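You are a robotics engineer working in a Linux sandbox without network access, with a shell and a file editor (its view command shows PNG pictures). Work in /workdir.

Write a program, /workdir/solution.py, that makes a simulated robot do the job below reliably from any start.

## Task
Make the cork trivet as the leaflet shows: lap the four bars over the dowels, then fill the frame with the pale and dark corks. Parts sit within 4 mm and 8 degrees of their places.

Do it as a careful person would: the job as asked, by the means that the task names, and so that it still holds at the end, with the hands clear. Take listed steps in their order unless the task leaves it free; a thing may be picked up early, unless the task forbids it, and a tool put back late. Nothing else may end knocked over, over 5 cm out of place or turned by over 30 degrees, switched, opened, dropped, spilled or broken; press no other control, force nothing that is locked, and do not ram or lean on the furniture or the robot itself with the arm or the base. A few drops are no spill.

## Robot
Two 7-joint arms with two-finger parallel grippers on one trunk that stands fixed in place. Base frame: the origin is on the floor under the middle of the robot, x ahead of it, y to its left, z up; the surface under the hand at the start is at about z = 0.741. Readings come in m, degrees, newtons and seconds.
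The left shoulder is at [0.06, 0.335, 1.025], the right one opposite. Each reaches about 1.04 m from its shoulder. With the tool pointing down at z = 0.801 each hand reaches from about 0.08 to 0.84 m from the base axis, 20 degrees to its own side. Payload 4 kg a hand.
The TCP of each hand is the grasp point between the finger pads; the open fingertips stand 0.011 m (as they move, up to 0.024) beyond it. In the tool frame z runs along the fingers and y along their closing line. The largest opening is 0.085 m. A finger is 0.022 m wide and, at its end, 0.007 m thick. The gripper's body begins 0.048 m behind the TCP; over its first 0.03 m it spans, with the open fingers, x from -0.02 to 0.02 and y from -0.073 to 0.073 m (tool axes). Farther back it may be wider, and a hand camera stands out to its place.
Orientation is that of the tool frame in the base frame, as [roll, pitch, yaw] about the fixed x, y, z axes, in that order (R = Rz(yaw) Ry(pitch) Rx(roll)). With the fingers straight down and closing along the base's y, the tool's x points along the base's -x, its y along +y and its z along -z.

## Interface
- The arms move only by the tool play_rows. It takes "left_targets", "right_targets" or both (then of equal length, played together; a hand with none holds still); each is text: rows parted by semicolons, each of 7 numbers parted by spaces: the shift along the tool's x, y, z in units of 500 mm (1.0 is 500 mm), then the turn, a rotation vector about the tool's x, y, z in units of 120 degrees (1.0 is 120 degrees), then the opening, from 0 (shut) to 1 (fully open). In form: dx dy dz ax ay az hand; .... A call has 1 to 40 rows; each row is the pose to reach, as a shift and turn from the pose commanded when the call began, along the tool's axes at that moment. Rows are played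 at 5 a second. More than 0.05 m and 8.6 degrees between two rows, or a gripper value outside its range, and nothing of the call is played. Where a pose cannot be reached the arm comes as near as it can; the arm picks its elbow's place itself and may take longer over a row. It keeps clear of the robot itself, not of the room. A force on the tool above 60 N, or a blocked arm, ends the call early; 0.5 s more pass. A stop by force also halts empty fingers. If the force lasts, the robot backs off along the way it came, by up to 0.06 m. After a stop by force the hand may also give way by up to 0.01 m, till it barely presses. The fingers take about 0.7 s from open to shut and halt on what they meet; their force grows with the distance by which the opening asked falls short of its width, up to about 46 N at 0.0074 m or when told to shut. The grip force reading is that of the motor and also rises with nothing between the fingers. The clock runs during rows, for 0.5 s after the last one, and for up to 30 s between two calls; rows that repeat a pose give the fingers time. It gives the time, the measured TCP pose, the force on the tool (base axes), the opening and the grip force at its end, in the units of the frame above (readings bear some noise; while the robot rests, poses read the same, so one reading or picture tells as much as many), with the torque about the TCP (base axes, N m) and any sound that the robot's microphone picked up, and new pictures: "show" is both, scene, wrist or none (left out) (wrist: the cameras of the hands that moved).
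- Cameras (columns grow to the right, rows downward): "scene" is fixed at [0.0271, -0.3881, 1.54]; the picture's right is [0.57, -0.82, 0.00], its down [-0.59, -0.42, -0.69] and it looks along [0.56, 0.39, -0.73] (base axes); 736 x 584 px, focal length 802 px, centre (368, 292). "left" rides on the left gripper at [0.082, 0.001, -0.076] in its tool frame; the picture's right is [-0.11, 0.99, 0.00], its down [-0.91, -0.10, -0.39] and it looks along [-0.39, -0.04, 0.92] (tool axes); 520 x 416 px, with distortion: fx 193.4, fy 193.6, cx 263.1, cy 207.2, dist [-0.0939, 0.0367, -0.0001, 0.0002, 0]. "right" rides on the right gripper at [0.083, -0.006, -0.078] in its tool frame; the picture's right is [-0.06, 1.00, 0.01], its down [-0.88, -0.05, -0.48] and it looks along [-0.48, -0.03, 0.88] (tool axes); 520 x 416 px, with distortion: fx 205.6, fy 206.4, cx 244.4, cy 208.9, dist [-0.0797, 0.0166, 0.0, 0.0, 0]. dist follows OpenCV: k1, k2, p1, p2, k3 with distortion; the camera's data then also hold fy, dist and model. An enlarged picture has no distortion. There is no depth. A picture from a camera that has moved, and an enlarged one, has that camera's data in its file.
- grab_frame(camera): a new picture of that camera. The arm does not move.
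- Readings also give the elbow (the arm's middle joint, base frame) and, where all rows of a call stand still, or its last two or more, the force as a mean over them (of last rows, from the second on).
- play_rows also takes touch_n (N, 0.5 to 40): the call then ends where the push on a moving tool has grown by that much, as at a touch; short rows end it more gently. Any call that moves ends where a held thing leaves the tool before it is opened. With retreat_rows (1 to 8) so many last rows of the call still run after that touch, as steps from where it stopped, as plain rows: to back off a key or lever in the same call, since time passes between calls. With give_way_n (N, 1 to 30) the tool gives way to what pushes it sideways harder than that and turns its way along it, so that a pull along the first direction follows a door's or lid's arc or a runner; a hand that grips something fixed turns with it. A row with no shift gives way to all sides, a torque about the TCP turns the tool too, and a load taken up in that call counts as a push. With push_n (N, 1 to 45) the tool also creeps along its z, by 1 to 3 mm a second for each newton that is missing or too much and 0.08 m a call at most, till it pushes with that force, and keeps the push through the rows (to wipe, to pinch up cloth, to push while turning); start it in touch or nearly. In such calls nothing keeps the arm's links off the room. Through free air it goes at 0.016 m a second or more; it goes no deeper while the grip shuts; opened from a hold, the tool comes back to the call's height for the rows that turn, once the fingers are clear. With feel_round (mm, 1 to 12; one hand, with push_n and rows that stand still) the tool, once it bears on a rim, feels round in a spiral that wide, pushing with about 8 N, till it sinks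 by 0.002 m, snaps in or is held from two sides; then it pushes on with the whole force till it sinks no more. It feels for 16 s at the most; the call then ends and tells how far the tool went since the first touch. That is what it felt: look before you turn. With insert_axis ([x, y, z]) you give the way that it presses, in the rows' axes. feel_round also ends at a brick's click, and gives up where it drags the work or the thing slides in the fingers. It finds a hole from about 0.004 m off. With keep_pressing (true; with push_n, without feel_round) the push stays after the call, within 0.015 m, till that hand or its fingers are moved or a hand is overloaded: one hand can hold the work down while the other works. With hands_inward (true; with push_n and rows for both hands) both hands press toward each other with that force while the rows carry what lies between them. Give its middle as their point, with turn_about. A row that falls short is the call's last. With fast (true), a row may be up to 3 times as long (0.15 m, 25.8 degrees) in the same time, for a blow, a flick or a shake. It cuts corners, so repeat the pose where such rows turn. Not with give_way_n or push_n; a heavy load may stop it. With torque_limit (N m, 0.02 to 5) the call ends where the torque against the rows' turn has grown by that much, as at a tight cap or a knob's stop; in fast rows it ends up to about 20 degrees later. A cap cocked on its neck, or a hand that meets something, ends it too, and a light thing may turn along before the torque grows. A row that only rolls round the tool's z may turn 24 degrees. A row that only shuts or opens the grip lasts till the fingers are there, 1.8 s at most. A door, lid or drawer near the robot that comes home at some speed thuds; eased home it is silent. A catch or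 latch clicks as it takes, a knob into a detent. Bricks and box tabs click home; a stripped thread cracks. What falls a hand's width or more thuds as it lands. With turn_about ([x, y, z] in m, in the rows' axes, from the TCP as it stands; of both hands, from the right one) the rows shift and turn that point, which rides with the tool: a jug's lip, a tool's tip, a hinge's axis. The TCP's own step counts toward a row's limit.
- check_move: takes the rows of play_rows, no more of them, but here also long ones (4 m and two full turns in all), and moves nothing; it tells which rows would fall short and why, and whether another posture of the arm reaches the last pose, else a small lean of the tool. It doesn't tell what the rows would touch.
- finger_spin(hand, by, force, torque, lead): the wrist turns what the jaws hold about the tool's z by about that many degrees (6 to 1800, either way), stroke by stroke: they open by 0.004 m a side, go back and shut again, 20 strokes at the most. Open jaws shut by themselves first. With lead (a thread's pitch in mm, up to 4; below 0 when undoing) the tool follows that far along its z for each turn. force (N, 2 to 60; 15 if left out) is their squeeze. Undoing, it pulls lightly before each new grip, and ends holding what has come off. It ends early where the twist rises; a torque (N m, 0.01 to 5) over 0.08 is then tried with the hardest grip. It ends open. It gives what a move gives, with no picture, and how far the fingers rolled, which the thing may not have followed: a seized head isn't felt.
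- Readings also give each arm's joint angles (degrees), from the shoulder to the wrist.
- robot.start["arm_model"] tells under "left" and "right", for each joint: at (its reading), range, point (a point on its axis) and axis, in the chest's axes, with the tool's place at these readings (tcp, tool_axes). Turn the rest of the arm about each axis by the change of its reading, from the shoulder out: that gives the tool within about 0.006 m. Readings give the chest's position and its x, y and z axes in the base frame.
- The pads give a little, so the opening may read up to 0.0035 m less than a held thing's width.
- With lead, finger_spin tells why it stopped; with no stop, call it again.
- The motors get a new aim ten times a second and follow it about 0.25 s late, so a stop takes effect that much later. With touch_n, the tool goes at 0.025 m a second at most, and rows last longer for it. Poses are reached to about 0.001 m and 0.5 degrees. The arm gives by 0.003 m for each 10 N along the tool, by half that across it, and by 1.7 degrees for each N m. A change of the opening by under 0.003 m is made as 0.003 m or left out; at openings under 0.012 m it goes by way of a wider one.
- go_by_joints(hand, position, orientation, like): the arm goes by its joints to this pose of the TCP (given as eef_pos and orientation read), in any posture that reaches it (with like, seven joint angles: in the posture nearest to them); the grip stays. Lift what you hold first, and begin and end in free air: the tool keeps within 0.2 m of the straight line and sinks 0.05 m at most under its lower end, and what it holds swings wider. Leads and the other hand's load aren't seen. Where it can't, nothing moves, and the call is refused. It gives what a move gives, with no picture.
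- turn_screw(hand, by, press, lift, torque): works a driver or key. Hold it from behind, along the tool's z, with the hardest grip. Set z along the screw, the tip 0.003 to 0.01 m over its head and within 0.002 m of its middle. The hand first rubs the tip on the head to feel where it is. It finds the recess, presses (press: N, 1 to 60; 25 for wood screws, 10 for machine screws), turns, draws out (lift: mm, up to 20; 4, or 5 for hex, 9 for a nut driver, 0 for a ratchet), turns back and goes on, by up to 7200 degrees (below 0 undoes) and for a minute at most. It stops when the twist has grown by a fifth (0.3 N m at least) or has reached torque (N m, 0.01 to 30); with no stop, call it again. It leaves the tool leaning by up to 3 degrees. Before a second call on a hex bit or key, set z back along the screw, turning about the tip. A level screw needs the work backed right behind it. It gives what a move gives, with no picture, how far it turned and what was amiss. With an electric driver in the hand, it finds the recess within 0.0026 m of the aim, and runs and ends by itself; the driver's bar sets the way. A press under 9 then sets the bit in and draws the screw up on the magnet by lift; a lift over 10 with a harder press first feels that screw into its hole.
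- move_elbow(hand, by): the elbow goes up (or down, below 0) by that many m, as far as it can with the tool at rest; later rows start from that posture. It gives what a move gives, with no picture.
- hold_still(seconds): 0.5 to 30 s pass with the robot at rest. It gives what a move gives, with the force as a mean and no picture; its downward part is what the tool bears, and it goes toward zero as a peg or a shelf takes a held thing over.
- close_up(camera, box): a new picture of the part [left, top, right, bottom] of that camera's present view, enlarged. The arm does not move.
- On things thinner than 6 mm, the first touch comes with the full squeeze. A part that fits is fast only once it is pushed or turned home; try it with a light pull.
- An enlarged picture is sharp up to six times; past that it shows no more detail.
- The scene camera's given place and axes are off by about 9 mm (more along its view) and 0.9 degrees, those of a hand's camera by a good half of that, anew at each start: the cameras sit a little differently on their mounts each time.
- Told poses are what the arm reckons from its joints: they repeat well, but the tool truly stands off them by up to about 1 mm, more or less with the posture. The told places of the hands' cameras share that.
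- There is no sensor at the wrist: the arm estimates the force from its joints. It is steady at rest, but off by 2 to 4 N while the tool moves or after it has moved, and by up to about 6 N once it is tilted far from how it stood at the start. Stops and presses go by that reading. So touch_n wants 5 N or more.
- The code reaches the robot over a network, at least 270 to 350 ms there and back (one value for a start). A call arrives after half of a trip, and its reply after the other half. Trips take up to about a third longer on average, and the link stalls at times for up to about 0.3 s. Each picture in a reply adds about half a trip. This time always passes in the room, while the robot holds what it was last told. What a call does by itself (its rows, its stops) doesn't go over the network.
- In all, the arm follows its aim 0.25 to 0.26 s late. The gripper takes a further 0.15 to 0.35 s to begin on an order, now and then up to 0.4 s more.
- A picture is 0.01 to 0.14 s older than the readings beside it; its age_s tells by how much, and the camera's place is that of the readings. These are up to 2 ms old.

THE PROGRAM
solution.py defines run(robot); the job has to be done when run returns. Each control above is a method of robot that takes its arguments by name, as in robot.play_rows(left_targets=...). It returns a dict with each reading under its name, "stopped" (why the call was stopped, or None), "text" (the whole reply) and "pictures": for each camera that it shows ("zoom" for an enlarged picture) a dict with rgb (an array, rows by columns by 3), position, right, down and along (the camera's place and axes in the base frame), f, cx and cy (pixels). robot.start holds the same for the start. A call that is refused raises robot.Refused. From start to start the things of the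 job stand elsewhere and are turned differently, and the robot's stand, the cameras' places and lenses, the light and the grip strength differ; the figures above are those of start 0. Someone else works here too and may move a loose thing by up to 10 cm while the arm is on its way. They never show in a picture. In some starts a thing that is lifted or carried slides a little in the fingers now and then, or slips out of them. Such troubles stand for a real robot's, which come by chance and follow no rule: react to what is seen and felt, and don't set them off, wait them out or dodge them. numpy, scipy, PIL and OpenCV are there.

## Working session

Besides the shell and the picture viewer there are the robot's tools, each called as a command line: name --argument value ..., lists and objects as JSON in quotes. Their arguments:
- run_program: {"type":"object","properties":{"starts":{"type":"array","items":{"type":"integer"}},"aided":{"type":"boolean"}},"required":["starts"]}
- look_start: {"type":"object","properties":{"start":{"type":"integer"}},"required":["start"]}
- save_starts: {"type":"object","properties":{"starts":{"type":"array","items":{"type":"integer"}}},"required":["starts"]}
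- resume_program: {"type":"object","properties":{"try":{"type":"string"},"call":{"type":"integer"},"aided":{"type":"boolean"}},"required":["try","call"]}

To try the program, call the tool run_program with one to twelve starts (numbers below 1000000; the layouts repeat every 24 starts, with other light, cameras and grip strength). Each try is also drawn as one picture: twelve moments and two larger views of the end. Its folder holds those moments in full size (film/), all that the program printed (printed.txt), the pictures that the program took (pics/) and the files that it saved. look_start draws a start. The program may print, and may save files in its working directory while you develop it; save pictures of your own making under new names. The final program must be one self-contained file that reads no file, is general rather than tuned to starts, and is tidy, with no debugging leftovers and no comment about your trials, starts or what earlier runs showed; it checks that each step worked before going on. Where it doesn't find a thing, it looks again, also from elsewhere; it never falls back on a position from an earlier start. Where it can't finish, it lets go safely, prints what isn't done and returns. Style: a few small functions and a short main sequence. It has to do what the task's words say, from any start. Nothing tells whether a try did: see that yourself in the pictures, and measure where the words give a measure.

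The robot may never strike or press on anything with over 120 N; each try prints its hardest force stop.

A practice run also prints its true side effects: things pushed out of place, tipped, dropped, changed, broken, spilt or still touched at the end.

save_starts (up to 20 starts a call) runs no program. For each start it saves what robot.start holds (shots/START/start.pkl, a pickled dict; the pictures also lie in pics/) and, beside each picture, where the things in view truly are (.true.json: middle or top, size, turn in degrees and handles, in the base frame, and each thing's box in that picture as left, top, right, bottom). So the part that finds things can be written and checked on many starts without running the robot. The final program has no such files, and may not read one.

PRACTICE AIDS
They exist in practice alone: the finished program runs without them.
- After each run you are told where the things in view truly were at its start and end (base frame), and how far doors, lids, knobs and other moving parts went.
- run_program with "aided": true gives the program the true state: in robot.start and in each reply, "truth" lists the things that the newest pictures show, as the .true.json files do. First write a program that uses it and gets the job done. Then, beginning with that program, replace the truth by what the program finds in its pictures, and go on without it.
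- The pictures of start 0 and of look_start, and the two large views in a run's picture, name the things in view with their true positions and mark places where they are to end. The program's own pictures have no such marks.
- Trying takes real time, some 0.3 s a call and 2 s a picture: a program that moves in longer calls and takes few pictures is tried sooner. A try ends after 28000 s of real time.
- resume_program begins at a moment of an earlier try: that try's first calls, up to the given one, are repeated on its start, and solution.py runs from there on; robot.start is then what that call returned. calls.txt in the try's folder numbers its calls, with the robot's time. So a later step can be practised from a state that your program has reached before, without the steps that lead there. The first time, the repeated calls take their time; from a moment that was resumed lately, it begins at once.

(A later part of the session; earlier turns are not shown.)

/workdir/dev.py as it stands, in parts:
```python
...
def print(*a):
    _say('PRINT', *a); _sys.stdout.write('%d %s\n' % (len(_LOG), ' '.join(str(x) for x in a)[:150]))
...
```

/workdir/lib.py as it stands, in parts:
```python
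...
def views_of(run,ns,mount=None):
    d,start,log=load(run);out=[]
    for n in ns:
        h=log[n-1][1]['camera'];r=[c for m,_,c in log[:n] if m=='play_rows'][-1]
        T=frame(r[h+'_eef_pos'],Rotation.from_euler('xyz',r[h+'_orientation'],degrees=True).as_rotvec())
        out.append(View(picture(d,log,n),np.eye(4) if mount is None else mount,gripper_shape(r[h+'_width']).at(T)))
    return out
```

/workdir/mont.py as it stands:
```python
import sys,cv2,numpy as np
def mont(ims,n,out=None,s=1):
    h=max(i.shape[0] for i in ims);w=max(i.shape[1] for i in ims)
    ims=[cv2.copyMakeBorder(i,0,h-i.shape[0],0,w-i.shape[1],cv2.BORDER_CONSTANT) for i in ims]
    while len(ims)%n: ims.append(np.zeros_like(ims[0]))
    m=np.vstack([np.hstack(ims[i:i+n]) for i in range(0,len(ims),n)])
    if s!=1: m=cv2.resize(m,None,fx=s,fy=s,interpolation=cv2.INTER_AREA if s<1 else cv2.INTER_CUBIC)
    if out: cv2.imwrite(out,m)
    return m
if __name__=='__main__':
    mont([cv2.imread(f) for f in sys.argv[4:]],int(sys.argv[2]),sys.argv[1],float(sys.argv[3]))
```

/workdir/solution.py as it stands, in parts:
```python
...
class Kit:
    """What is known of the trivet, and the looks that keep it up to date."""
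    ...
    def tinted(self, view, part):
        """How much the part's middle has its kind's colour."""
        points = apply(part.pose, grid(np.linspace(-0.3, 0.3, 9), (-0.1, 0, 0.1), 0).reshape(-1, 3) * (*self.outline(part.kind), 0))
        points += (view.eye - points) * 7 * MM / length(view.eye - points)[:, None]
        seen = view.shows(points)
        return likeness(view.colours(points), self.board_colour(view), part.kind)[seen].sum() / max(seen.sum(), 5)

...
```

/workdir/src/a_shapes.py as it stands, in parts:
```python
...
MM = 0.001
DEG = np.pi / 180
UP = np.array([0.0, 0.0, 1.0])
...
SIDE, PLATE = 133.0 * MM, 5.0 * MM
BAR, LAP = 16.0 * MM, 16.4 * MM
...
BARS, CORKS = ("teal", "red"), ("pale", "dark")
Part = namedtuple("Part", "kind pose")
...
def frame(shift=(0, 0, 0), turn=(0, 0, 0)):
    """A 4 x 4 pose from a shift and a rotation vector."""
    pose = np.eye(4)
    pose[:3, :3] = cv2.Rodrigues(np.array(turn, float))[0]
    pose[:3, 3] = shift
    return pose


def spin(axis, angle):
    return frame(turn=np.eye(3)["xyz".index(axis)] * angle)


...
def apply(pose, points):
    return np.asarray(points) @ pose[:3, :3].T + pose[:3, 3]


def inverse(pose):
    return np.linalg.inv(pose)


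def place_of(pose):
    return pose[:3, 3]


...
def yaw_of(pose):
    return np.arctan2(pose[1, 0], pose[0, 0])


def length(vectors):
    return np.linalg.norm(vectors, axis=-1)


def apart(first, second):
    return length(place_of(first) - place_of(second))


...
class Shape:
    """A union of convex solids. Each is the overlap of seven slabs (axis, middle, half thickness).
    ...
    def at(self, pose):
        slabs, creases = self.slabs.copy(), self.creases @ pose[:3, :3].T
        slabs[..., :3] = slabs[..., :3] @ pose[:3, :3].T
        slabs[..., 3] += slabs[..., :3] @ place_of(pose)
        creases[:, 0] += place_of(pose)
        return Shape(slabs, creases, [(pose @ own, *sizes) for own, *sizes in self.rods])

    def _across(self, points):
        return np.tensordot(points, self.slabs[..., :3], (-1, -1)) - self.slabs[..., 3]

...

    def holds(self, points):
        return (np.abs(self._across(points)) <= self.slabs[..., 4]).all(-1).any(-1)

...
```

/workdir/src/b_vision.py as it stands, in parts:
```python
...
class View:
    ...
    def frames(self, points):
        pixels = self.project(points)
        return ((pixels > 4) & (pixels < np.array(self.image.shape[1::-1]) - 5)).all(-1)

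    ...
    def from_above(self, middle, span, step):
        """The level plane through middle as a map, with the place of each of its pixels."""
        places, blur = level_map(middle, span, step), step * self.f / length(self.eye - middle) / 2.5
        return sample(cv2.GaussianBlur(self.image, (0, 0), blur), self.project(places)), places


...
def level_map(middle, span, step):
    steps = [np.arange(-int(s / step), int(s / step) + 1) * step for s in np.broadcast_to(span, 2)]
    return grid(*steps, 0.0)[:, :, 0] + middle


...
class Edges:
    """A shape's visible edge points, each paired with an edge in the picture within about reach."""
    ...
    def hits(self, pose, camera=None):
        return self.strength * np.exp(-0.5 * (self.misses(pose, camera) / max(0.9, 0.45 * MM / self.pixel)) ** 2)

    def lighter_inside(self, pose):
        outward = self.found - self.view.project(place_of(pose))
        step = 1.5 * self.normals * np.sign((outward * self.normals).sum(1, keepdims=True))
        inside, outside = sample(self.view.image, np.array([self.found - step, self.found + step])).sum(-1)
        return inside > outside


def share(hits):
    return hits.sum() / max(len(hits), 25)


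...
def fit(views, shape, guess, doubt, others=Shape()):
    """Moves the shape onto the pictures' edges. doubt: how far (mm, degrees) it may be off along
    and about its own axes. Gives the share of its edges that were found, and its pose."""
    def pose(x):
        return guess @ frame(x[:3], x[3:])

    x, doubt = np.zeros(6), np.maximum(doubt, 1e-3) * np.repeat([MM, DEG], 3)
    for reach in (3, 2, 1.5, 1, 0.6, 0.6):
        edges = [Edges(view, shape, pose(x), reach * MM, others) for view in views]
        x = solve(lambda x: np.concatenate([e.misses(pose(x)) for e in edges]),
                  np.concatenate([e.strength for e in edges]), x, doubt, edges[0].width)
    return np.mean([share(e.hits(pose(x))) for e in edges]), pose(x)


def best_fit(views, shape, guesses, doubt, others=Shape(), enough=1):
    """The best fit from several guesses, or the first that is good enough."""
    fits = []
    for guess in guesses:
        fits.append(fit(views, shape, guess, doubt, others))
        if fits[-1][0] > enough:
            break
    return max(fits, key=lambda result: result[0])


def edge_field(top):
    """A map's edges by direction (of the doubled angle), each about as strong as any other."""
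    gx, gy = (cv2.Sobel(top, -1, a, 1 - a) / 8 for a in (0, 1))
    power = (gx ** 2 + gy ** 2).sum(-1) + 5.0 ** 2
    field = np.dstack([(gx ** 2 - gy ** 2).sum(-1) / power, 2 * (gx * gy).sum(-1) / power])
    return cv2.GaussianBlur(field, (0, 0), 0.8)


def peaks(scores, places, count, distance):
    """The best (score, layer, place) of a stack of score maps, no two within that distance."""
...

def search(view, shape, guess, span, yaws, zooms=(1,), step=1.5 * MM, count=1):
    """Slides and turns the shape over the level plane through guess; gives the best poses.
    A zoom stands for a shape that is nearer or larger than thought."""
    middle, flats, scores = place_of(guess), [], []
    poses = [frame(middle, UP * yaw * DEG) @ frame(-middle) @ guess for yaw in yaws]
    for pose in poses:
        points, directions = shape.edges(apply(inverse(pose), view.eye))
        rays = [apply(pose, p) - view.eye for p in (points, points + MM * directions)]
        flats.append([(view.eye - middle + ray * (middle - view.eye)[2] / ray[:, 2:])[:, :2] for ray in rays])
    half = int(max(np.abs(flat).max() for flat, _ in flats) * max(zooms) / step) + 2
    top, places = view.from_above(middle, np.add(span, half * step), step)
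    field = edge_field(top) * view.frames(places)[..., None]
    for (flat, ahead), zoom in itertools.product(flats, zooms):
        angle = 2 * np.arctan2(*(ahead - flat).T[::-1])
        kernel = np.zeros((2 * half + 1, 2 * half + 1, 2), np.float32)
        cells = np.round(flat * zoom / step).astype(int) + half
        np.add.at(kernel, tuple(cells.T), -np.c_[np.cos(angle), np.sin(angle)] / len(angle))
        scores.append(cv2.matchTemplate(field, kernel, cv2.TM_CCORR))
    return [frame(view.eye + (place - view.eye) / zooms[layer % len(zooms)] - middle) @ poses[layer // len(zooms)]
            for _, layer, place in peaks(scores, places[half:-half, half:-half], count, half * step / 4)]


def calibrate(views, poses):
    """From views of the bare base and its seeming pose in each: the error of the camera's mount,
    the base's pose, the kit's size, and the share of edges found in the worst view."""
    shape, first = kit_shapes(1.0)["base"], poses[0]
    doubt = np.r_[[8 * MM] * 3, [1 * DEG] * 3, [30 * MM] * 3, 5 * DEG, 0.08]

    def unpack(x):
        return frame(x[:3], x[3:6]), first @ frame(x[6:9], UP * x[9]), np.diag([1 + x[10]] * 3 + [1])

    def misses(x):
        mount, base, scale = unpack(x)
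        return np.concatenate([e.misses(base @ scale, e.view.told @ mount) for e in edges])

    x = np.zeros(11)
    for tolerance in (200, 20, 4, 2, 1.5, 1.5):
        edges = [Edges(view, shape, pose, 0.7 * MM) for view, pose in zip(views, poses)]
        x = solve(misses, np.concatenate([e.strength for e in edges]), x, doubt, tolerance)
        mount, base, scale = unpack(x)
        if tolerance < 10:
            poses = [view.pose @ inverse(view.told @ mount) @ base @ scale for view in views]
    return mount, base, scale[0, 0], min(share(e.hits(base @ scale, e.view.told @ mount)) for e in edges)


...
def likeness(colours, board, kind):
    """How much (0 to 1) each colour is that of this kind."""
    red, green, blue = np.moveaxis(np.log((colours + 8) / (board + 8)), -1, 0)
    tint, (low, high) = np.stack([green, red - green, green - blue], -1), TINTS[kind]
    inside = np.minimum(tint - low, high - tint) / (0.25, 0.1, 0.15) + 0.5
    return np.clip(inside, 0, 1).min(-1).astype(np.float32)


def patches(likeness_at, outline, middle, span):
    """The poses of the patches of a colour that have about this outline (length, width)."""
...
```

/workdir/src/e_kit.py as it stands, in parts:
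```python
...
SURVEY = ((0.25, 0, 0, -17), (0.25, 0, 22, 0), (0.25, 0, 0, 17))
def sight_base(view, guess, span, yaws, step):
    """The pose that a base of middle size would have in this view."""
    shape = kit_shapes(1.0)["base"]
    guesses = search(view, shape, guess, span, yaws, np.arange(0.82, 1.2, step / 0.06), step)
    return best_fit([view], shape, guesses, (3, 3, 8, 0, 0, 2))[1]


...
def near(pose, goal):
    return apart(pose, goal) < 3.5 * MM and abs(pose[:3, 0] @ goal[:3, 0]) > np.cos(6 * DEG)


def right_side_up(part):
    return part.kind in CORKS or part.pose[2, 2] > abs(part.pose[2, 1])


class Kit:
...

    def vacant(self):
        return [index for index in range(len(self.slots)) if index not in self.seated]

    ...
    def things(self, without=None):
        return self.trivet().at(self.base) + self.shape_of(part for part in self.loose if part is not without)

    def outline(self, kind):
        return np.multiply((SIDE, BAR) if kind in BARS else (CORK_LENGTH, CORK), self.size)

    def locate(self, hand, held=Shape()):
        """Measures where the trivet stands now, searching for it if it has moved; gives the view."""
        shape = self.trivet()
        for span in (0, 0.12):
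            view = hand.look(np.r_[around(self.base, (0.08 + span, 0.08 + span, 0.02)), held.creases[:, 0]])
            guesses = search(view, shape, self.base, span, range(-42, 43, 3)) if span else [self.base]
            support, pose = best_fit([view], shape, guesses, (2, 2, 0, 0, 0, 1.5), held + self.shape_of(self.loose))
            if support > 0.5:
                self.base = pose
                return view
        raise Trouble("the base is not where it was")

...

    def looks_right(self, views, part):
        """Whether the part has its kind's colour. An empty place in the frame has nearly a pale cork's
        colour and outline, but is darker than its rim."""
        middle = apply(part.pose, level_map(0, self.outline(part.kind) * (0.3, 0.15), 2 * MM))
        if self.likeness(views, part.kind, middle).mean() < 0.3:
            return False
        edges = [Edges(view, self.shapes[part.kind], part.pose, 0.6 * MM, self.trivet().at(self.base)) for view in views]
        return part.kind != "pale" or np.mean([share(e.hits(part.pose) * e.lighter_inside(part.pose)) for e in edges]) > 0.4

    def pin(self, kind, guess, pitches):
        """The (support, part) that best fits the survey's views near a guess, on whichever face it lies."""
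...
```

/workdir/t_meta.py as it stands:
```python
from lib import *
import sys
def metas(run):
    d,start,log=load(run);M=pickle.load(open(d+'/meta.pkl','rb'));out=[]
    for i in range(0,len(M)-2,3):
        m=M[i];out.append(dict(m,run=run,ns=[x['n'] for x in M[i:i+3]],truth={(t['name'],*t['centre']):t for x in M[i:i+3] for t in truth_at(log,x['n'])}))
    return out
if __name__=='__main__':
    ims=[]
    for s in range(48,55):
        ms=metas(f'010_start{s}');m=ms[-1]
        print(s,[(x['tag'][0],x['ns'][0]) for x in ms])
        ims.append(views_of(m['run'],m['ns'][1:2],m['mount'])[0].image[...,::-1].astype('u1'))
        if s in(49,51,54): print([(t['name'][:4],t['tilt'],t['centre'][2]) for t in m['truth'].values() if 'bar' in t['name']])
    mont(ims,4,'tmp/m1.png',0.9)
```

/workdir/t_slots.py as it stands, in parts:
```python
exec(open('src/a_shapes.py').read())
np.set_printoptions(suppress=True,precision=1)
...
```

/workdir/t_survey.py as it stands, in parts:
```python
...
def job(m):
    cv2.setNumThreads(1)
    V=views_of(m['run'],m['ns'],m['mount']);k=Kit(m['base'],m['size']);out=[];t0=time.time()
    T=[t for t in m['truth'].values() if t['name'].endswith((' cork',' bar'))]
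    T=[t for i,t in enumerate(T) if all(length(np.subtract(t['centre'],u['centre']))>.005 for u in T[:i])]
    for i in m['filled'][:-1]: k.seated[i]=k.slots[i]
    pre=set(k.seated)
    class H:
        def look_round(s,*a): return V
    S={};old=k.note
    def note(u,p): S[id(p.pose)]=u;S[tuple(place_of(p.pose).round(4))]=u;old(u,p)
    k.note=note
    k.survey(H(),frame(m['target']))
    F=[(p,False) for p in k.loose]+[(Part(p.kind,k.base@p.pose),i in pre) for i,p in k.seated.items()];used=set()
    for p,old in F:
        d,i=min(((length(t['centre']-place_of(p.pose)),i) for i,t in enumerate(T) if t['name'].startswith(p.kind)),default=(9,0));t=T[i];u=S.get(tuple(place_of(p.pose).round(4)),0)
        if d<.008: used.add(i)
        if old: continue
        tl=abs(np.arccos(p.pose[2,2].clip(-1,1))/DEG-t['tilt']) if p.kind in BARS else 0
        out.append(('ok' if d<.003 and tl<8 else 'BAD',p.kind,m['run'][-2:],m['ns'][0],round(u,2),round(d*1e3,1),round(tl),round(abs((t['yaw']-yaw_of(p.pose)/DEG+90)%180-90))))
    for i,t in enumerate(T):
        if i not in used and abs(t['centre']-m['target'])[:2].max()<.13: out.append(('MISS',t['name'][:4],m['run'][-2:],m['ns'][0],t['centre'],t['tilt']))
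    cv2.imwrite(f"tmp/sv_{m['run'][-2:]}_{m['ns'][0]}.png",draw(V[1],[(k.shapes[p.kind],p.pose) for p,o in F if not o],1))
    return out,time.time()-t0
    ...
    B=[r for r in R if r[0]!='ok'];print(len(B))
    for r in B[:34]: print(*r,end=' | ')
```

View /workdir/tmp/m1.png

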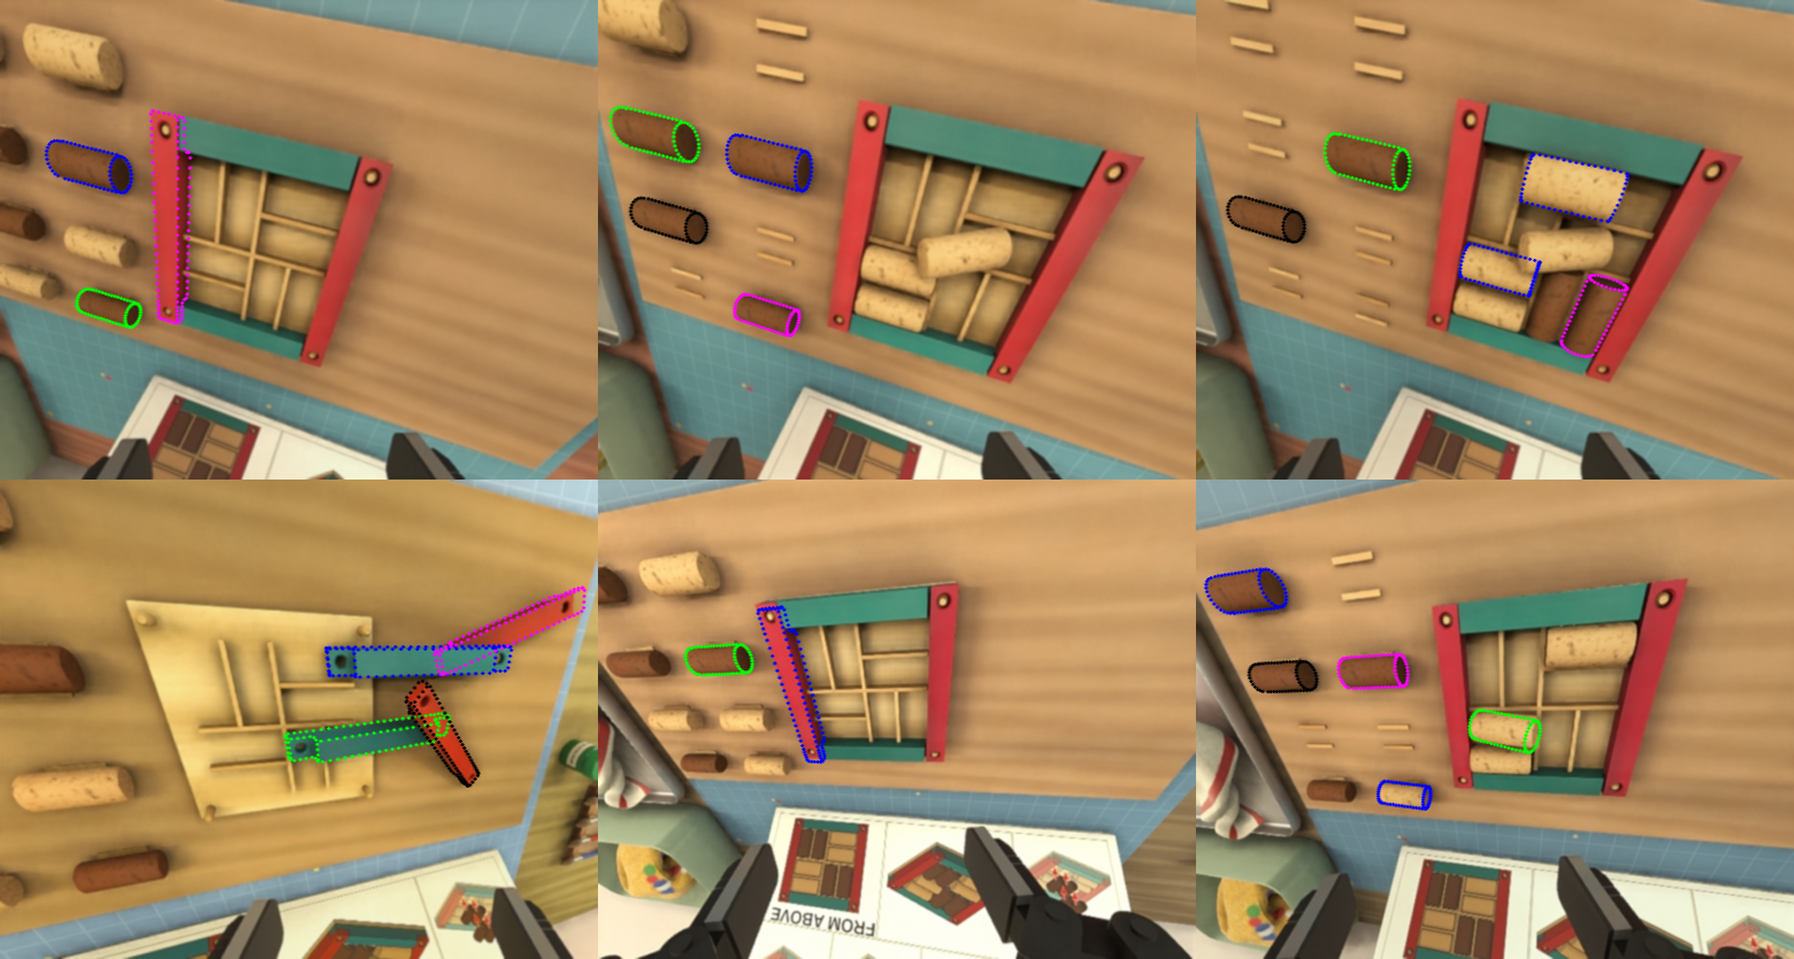

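```bash
cd /workdir && cat > ed.py <<'EOF'
class F:
    def __init__(s,p): s.p='/workdir/'+p;s.s=open(s.p).read()
    def __enter__(s): return s
    def __exit__(s,e,*a):
        if e is None: open(s.p,'w').write(s.s)
    def rep(s,a,b):
        assert s.s.count(a)==1,(s.s.count(a),a)
        s.s=s.s.replace(a,b)
    def cut(s,a,b,new):
        i=s.s.index(a);j=s.s.index(b,i) if b else len(s.s);s.s=s.s[:i]+new+s.s[j:]
EOF
python - <<'EOF'
from ed import F
with F('src/b_vision.py') as f:
    f.rep('''    x, doubt = np.zeros(6), np.maximum(doubt, 1e-3) * np.repeat([MM, DEG], 3)
    for reach in (3, 2, 1.5, 1, 0.6, 0.6):
''','''    x, spread = np.zeros(6), np.maximum(doubt, 1e-3) * np.repeat([MM, DEG], 3)
    for reach in (*np.geomspace(doubt[0], 0.6, 4), 0.6):
''')
    f.rep("x, doubt, edges[0].width)","x, spread, edges[0].width)")
    f.cut('def best_fit','def edge_field','''def best_fit(views, shape, guesses, doubt, others=Shape()):
    return max((fit(views, shape, guess, doubt, others) for guess in guesses), key=lambda result: result[0])


''')
    f.cut('def search(','def calibrate','''def template(view, shape, pose, step, half):
    """The edge field that the shape would make in a map of the level plane through its middle."""
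    points, directions = shape.edges(apply(inverse(pose), view.eye))
    eye = view.eye - place_of(pose)
    rays = [apply(pose, p) - view.eye for p in (points, points + MM * directions)]
    flat, ahead = ((eye - ray * eye[2] / ray[:, 2:])[:, :2] for ray in rays)
    angle, field = 2 * np.arctan2(*(ahead - flat).T[::-1]), np.zeros((2 * half + 1, 2 * half + 1, 2), np.float32)
    cells = np.round(flat / step).astype(int).clip(-half, half) + half
    np.add.at(field, tuple(cells.T), -np.c_[np.cos(angle), np.sin(angle)] / len(angle))
    return field


def search(views, shape, middles, turns, span, step, count=3):
    """Slides the shape, in each of the turns, over the level planes through the middles; gives the best poses."""
    half, layers, scores = int(1.25 * length(shape.creases[:, 0]).max() / step), [], []
    for middle in middles:
        maps = [view.from_above(middle, np.add(span, half * step), step) for view in views]
        fields = [edge_field(top) * view.frames(places)[..., None] for view, (top, places) in zip(views, maps)]
        for turn in turns:
            layers.append(frame(middle) @ turn)
            scores.append(sum(cv2.matchTemplate(field, template(view, shape, layers[-1], step, half), cv2.TM_CCORR)
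                              for view, field in zip(views, fields)))
    shifts = maps[0][1][half:-half, half:-half] - middle
    return [frame(shift) @ layers[layer] for _, layer, shift in peaks(scores, shifts, count, half * step / 5)]


def turns_about(pose, yaws, pitches=(0,)):
    return [spin("z", yaw_of(pose) + yaw * DEG) @ spin("y", pitch * DEG) for yaw in yaws for pitch in pitches]


''')
with F('src/e_kit.py') as f:
    f.rep('''    guesses = search(view, shape, guess, span, yaws, np.arange(0.82, 1.2, step / 0.06), step)
''','''    middles = [view.eye + (place_of(guess) - view.eye) / zoom for zoom in np.arange(0.82, 1.2, step / 0.06)]
    guesses = search([view], shape, middles, turns_about(guess, yaws), span, step)
''')
    f.rep('''            guesses = search(view, shape, self.base, span, range(-42, 43, 3)) if span else [self.base]
''','''            turns = turns_about(self.base, range(-42, 43, 3))
            guesses = search([view], shape, [place_of(self.base)], turns, span, 2 * MM) if span else [self.base]
''')
    f.cut('    def looks_right',None,'''    def tinted(self, views, part):
        middle = apply(part.pose, level_map(0, self.outline(part.kind) * (0.3, 0.15), 2 * MM))
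        return self.likeness(views, part.kind, middle).mean() > 0.3

    def hollow(self, part):
        """An empty place in the frame has nearly a pale cork's colour and outline, but is darker than its rim."""
        if part.kind != "pale" or np.abs(place_of(inverse(self.base) @ part.pose)).max() > SIDE / 2 - BAR:
            return False
        edges = [Edges(view, self.shapes[part.kind], part.pose, 0.6 * MM, self.things()) for view in self.views]
        return np.mean([share(e.hits(part.pose) * e.lighter_inside(part.pose)) for e in edges]) < 0.42

    def plausible(self, part):
        """Whether the part has its kind's colour and lies where no other thing is."""
        axis = apply(part.pose, np.outer(np.linspace(-0.35, 0.35, 9), (self.outline(part.kind)[0], 0, 0)))
        return self.things().holds(axis, 3 * MM).mean() < 0.3 and self.tinted(self.views, part)

    def enter(self, kind, guesses, doubt):
        """Fits a part to the survey's views; if it is well seen, enters it as seated or as loose."""
        shape, guesses = self.shapes[kind], [guess for guess in guesses if self.plausible(Part(kind, guess))]
        if not guesses:
            return
        if kind in BARS:
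            guesses = [guess @ spin("x", face * 90 * DEG) for guess in guesses for face in range(4)]
        support, pose = best_fit(self.views, shape, guesses, np.multiply(doubt, (1, 1, 1, kind in BARS, 2, 2)), self.things())
        part, on_base = Part(kind, pose), Part(kind, inverse(self.base) @ pose)
        if support < 0.5 or not self.plausible(part) or self.hollow(part):
            return
        for index in self.vacant(kind):
            if near(on_base.pose, self.slots[index].pose) and right_side_up(part):
                self.seated[index] = on_base
                return
        self.loose.append(part)

    def find_loose(self, kind, area):
        """Enters the parts that show as patches of their colour."""
        middle = place_of(area) + UP * (self.outline(kind)[1] / 2 - PLATE * self.size)
        yaws, pitches = ((-3, 0, 3), range(-21, 22, 7)) if kind in BARS else ((-9, 0, 9), range(-50, 51, 25))
        for patch in patches(functools.partial(self.likeness, self.views, kind), self.outline(kind), middle, 0.17):
            if self.plausible(Part(kind, patch)):
                middles = place_of(patch) + np.outer((-7, 0, 7), UP * MM)
                self.enter(kind, search(self.views, self.shapes[kind], middles, turns_about(patch, yaws, pitches),
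                                        0.012, 1.5 * MM, 1), 2.5)

    def find_on_trivet(self, kind):
        """Enters the parts that sit in their places, and corks that lie on the trivet, where colours don't tell them apart."""
        for index in self.vacant(kind):
            self.enter(kind, [self.base @ self.slots[index].pose], 1.5)
        if kind in CORKS:
            middles = place_of(self.base) + np.outer(range(13, 35, 7), UP * MM)
            turns = turns_about(self.base, range(0, 180, 10), (-20, 0, 20))
            for guess in search(self.views, self.shapes[kind], middles, turns, 0.07, 1.5 * MM, 15):
                self.enter(kind, [guess], 2.5)

    def survey(self, hand, area):
        """Finds the parts that lie about the area's middle."""
        self.views, self.loose = hand.look_round(area, 0.15, SURVEY), []
        for kind in BARS + CORKS:
            if self.vacant(kind):
                self.find_on_trivet(kind)
                self.find_loose(kind, area)
''')
    f.rep('''    def vacant(self):
        return [index for index in range(len(self.slots)) if index not in self.seated]''','''    def vacant(self, kind=None):
        return [i for i, slot in enumerate(self.slots) if i not in self.seated and kind in (None, slot.kind)]''')
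with F('src/a_shapes.py') as f:
    f.rep('''def holds(self, points):
        return (np.abs(self._across(points)) <= self.slabs[..., 4]).all''','''def holds(self, points, margin=0):
        return (np.abs(self._across(points)) <= self.slabs[..., 4] + margin).all''')
with F('t_survey.py') as f:
    f.cut("    S={};old=k.note","    k.survey(","""    S={}
    def bf(*a):
        u,p=best_fit(*a);S[tuple(place_of(p).round(4))]=u;return u,p
    lib.best_fit=bf
""")
    f.rep("for r in B[:34]: print(*r,end=' | ')","for r in B[:50]: print(*r,end=' | ')")
    f.rep("t['centre'],t['tilt']))","*((t['centre']-place_of(k.base))*1e3).astype(int)))")
EOF
export OMP_NUM_THREADS=1 OPENBLAS_NUM_THREADS=1; time python t_survey.py
```

```text
time 6.061877533446911 11.648701190948486
teal 23 [0.5  0.62 0.76 0.81 0.9 ] [1.   2.36 2.9 ] [5. 0.]
red 18 [0.8  0.83 0.84 0.87 0.91] [0.8  1.81 1.9 ] [1. 1.]
pale 96 [0.51 0.56 0.67 0.7  0.86] [1.1 1.6 2.4] [ 0. 16.]
dark 114 [0.51 0.65 0.72 0.76 0.86] [0.9 1.5 2.9] [0. 1.]
38
MISS pale 48 103 -110 -112 6 | BAD pale 48 126 0.56 3.3 0 0 | MISS pale 48 143 -126 -199 6 | MISS pale 48 160 -126 -199 6 | BAD red 49 41 0.67 2.2 91 0 | BAD red 49 58 0.67 4.3 4 1 | BAD dark 49 58 0.52 5.2 0 0 | BAD dark 49 58 0.55 8.8 0 3 | BAD red 49 75 0.68 1.8 91 0 | BAD dark 49 75 0.52 7.6 0 0 | BAD dark 50 147 0.68 3.7 0 2 | BAD pale 50 147 0.63 6.9 0 1 | BAD dark 50 164 0.6 8.3 0 5 | BAD pale 50 164 0.62 6.7 0 1 | BAD pale 50 181 0.63 6.8 0 1 | BAD pale 50 204 0.61 5.2 0 0 | BAD pale 50 221 0.64 5.8 0 1 | BAD pale 50 238 0.61 6.1 0 1 | BAD pale 50 255 0.62 6.1 0 1 | MISS pale 50 255 -22 -16 22 | MISS dark 50 255 -39 -11 38 | BAD red 51 41 0.82 3.5 1 0 | BAD red 51 41 0.56 20.9 2 1 | BAD teal 51 58 0.56 3.8 34 0 | BAD red 51 58 0.76 4.6 1 0 | BAD teal 51 75 0.58 2.4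 20 0 | BAD red 51 75 0.79 3.9 1 0 | BAD red 51 92 0.81 4.0 1 0 | BAD red 51 92 0.52 35.2 4 3 | BAD pale 52 107 0.51 8.9 0 14 | BAD pale 52 141 0.53 7.5 0 6 | MISS pale 53 179 -127 -52 4 | BAD dark 53 219 0.54 3.4 0 0 | MISS pale 53 219 -127 -52 4 | BAD pale 53 236 0.57 6.0 0 0 | BAD pale 53 253 0.55 5.9 0 1 | BAD teal 54 87 0.53 6.3 6 1 | BAD pale 54 139 0.56 5.2 0 1 | 
real	2m20.839s
user	4m14.024s
sys	0m3.928s
```

```bash
cd /workdir && python mont.py tmp/m1.png 3 1.1 tmp/sv_49_58.png tmp/sv_50_164.png tmp/sv_51_92.png tmp/sv_52_141.png tmp/sv_53_236.png tmp/sv_54_87.png
```

```text
(no output)
```

View /workdir/tmp/m1.png

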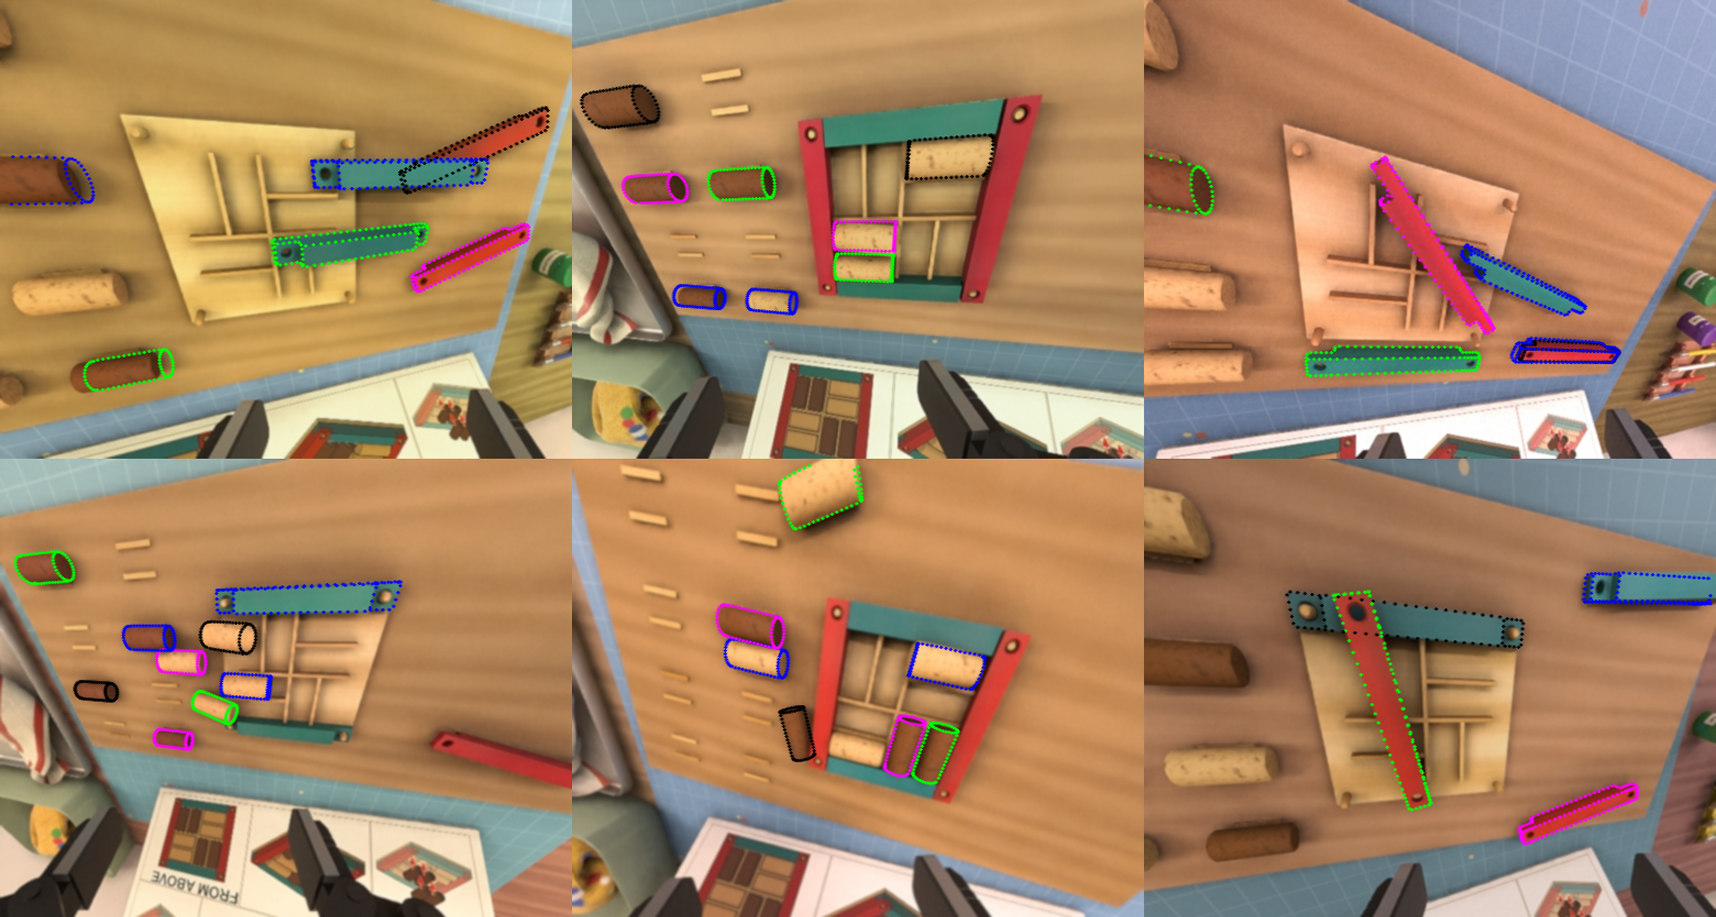

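```bash
cd /workdir && python - <<'EOF'
from ed import F
with F('src/e_kit.py') as f:
    f.cut('    def enter(','        part, on_base','''    def pin(self, kind, guess):
        """The best fit near a guess, tried also shifted, and with a cork's end raised or a bar on its other faces."""
        hops = [frame((shift * MM, 0, 0)) for shift in (0, -6, 6)]
        if kind in BARS:
            hops += [spin("x", face * 90 * DEG) for face in (1, 2, 3)]
        else:
            hops += [frame((end * 4 * MM, 0, 3 * MM), (0, -end * 10 * DEG, 0)) for end in (-1, 1)]
        doubt, others = (2, 2, 2, 3 * (kind in BARS), 4, 4), self.things()
        for _ in range(2):
            support, guess = best_fit(self.views, self.shapes[kind], [guess @ hop for hop in hops], doubt, others)
        return support, guess

    def enter(self, kind, guess):
        """If the survey's views show a part near this guess well, enters it as seated or as loose."""
        if not self.plausible(Part(kind, guess)):
            return
        support, pose = self.pin(kind, guess)
''')
    f.rep('''                self.enter(kind, search(self.views, self.shapes[kind], middles, turns_about(patch, yaws, pitches),
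                                        0.012, 1.5 * MM, 1), 2.5)''','''                turns = turns_about(patch, yaws, pitches)
                self.enter(kind, search(self.views, self.shapes[kind], middles, turns, 0.012, 1.5 * MM)[0])''')
    f.rep("self.enter(kind, [self.base @ self.slots[index].pose], 1.5)","self.enter(kind, self.base @ self.slots[index].pose)")
    f.rep("self.enter(kind, [guess], 2.5)","self.enter(kind, guess)")
with F('t_survey.py') as f:
    f.rep("        if old: continue\n","        if old or abs(t['centre']-m['target'])[:2].max()>(.115 if p.kind in CORKS else .1) and d<.04: continue\n")
    f.rep(".max()<.13:",".max()<.115:")
EOF
export OMP_NUM_THREADS=1 OPENBLAS_NUM_THREADS=1; time python t_survey.py
```

```text
time 8.553513671076574 15.490959405899048
teal 21 [0.6  0.73 0.78 0.81 0.9 ] [1.  1.9 2. ] [2. 1.]
red 14 [0.75 0.76 0.83 0.84 0.89] [0.75 2.2  2.2 ] [1. 1.]
pale 87 [0.51 0.63 0.69 0.73 0.85] [1.  1.7 2.2] [ 0. 16.]
dark 57 [0.57 0.67 0.71 0.77 0.86] [0.9 1.6 3. ] [0. 1.]
16
MISS pale 48 103 -110 -112 6 | BAD pale 48 126 0.56 3.3 0 0 | BAD dark 48 218 0.61 4.6 0 1 | BAD dark 48 235 0.6 4.3 0 1 | BAD red 49 75 0.67 3.9 4 1 | MISS pale 50 255 -22 -16 22 | MISS dark 50 255 -39 -11 38 | BAD pale 51 41 0.54 130.8 0 89 | BAD teal 51 58 0.58 3.6 32 0 | BAD pale 51 58 0.57 125.3 0 90 | BAD teal 51 75 0.71 1.3 12 0 | BAD pale 52 141 0.55 8.2 0 6 | MISS pale 52 141 -28 -53 11 | BAD dark 53 219 0.6 5.5 0 0 | BAD dark 53 236 0.62 5.2 0 1 | BAD dark 53 253 0.61 5.4 0 0 | 
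real	3m17.424s
user	6m2.819s
sys	0m3.828s
```

```bash
cd /workdir && cat > t_hop.py <<'EOF'
from t_meta import *
from multiprocessing import Pool
def job(m):
    cv2.setNumThreads(1)
    V=views_of(m['run'],m['ns'],m['mount']);k=Kit(m['base'],m['size']);k.views=V;out=[]
    T=[t for t in m['truth'].values() if t['name'].endswith(' cork')]
    for i in range(4): k.seated[i]=k.slots[i]
    st={}
    for i in range(4,12):
        g=k.base@k.slots[i].pose;d,t=min(((length(t['centre']-place_of(g)),t) for t in T),key=lambda x:x[0])
        if d<.0035: k.seated[i]=Part(k.slots[i].kind,inverse(k.base)@frame(t['centre']-place_of(g))@g);st[i]='full'
        elif d<.012 and t['name'][:4]==k.slots[i].kind: st[i]='tilt'
    for i,s in st.items():
        keep=k.seated.pop(i,None);sl=k.slots[i];g=k.base@sl.pose
        u0,p0=fit(V,k.shapes[sl.kind],g,(1.5,.7,.5,0,.5,1),k.things());u1,p1=k.pin(sl.kind,g)
        out.append((sl.kind,s,round(u0,2),round(apart(p0,g)*1e3,1),round(u1,2),round(apart(p1,g)*1e3,1),round((p1-g)[2,3]*1e3,1),round(np.arcsin(p1[2,0])/DEG),m['run'][-2:],m['ns'][0],i))
        if keep: k.seated[i]=keep
    return out
if __name__=='__main__':
    D=[m for s in(48,50,53) for m in metas(f'010_start{s}')]
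    with Pool(2) as P: R=sum(P.map(job,D),[])
    for r in sorted(R):
        if r[1]=='tilt' or r[5]>2.5 or r[2]<.6: print(*r)
    for kind in CORKS:
        a=np.array([r[2:8] for r in R if r[:2]==(kind,'full')]);print(kind,len(a),a.min(0),np.median(a,0),a.max(0))
EOF
export OMP_NUM_THREADS=1 OPENBLAS_NUM_THREADS=1; python t_hop.py
```

```text
dark full 0.45 0.8 0.65 4.3 4.2 0 48 218 8
dark full 0.47 0.6 0.65 4.1 4.0 0 48 235 8
dark full 0.49 0.1 0.55 4.8 4.3 -1 53 219 8
dark full 0.5 0.2 0.54 5.1 4.2 -4 53 253 8
dark full 0.52 0.3 0.58 4.7 4.1 -2 53 236 8
dark full 0.53 1.5 0.57 2.0 -1.5 -1 48 235 10
pale full 0.56 0.4 0.57 0.4 -0.1 1 50 255 6
pale tilt 0.42 0.7 0.74 5.8 3.7 -11 53 162 6
pale tilt 0.42 0.7 0.77 5.7 3.6 -11 53 179 6
pale tilt 0.45 0.9 0.81 5.1 3.3 -11 53 202 6
pale tilt 0.48 1.6 0.81 5.0 3.5 -11 53 253 6
pale tilt 0.52 2.0 0.76 5.2 3.5 -11 53 236 6
pale tilt 0.52 2.3 0.73 5.5 3.6 -11 53 219 6
pale tilt 0.58 0.7 0.78 5.9 5.4 -12 50 204 5
pale tilt 0.59 0.1 0.73 5.2 4.6 -14 50 238 5
pale tilt 0.61 0.2 0.75 4.9 4.2 -14 50 255 5
pale tilt 0.62 0.2 0.78 5.1 4.6 -13 50 221 5
pale tilt 0.62 0.4 0.76 5.0 4.6 -13 50 181 5
pale tilt 0.62 0.4 0.79 5.2 4.8 -13 50 164 5
pale tilt 0.62 0.5 0.8 4.9 4.4 -13 50 147 5
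pale 35 [ 0.56  0.3   0.57  0.3  -1.3  -3.  ] [ 0.76  0.8   0.82  1.3   0.1  -1.  ] [0.84 1.6  0.87 1.9  0.8  1.  ]
dark 18 [ 0.45  0.1   0.54  0.6  -1.5  -4.  ] [0.64 0.7  0.67 1.85 1.35 0.  ] [0.78 1.5  0.81 5.1  4.3  1.  ]
```

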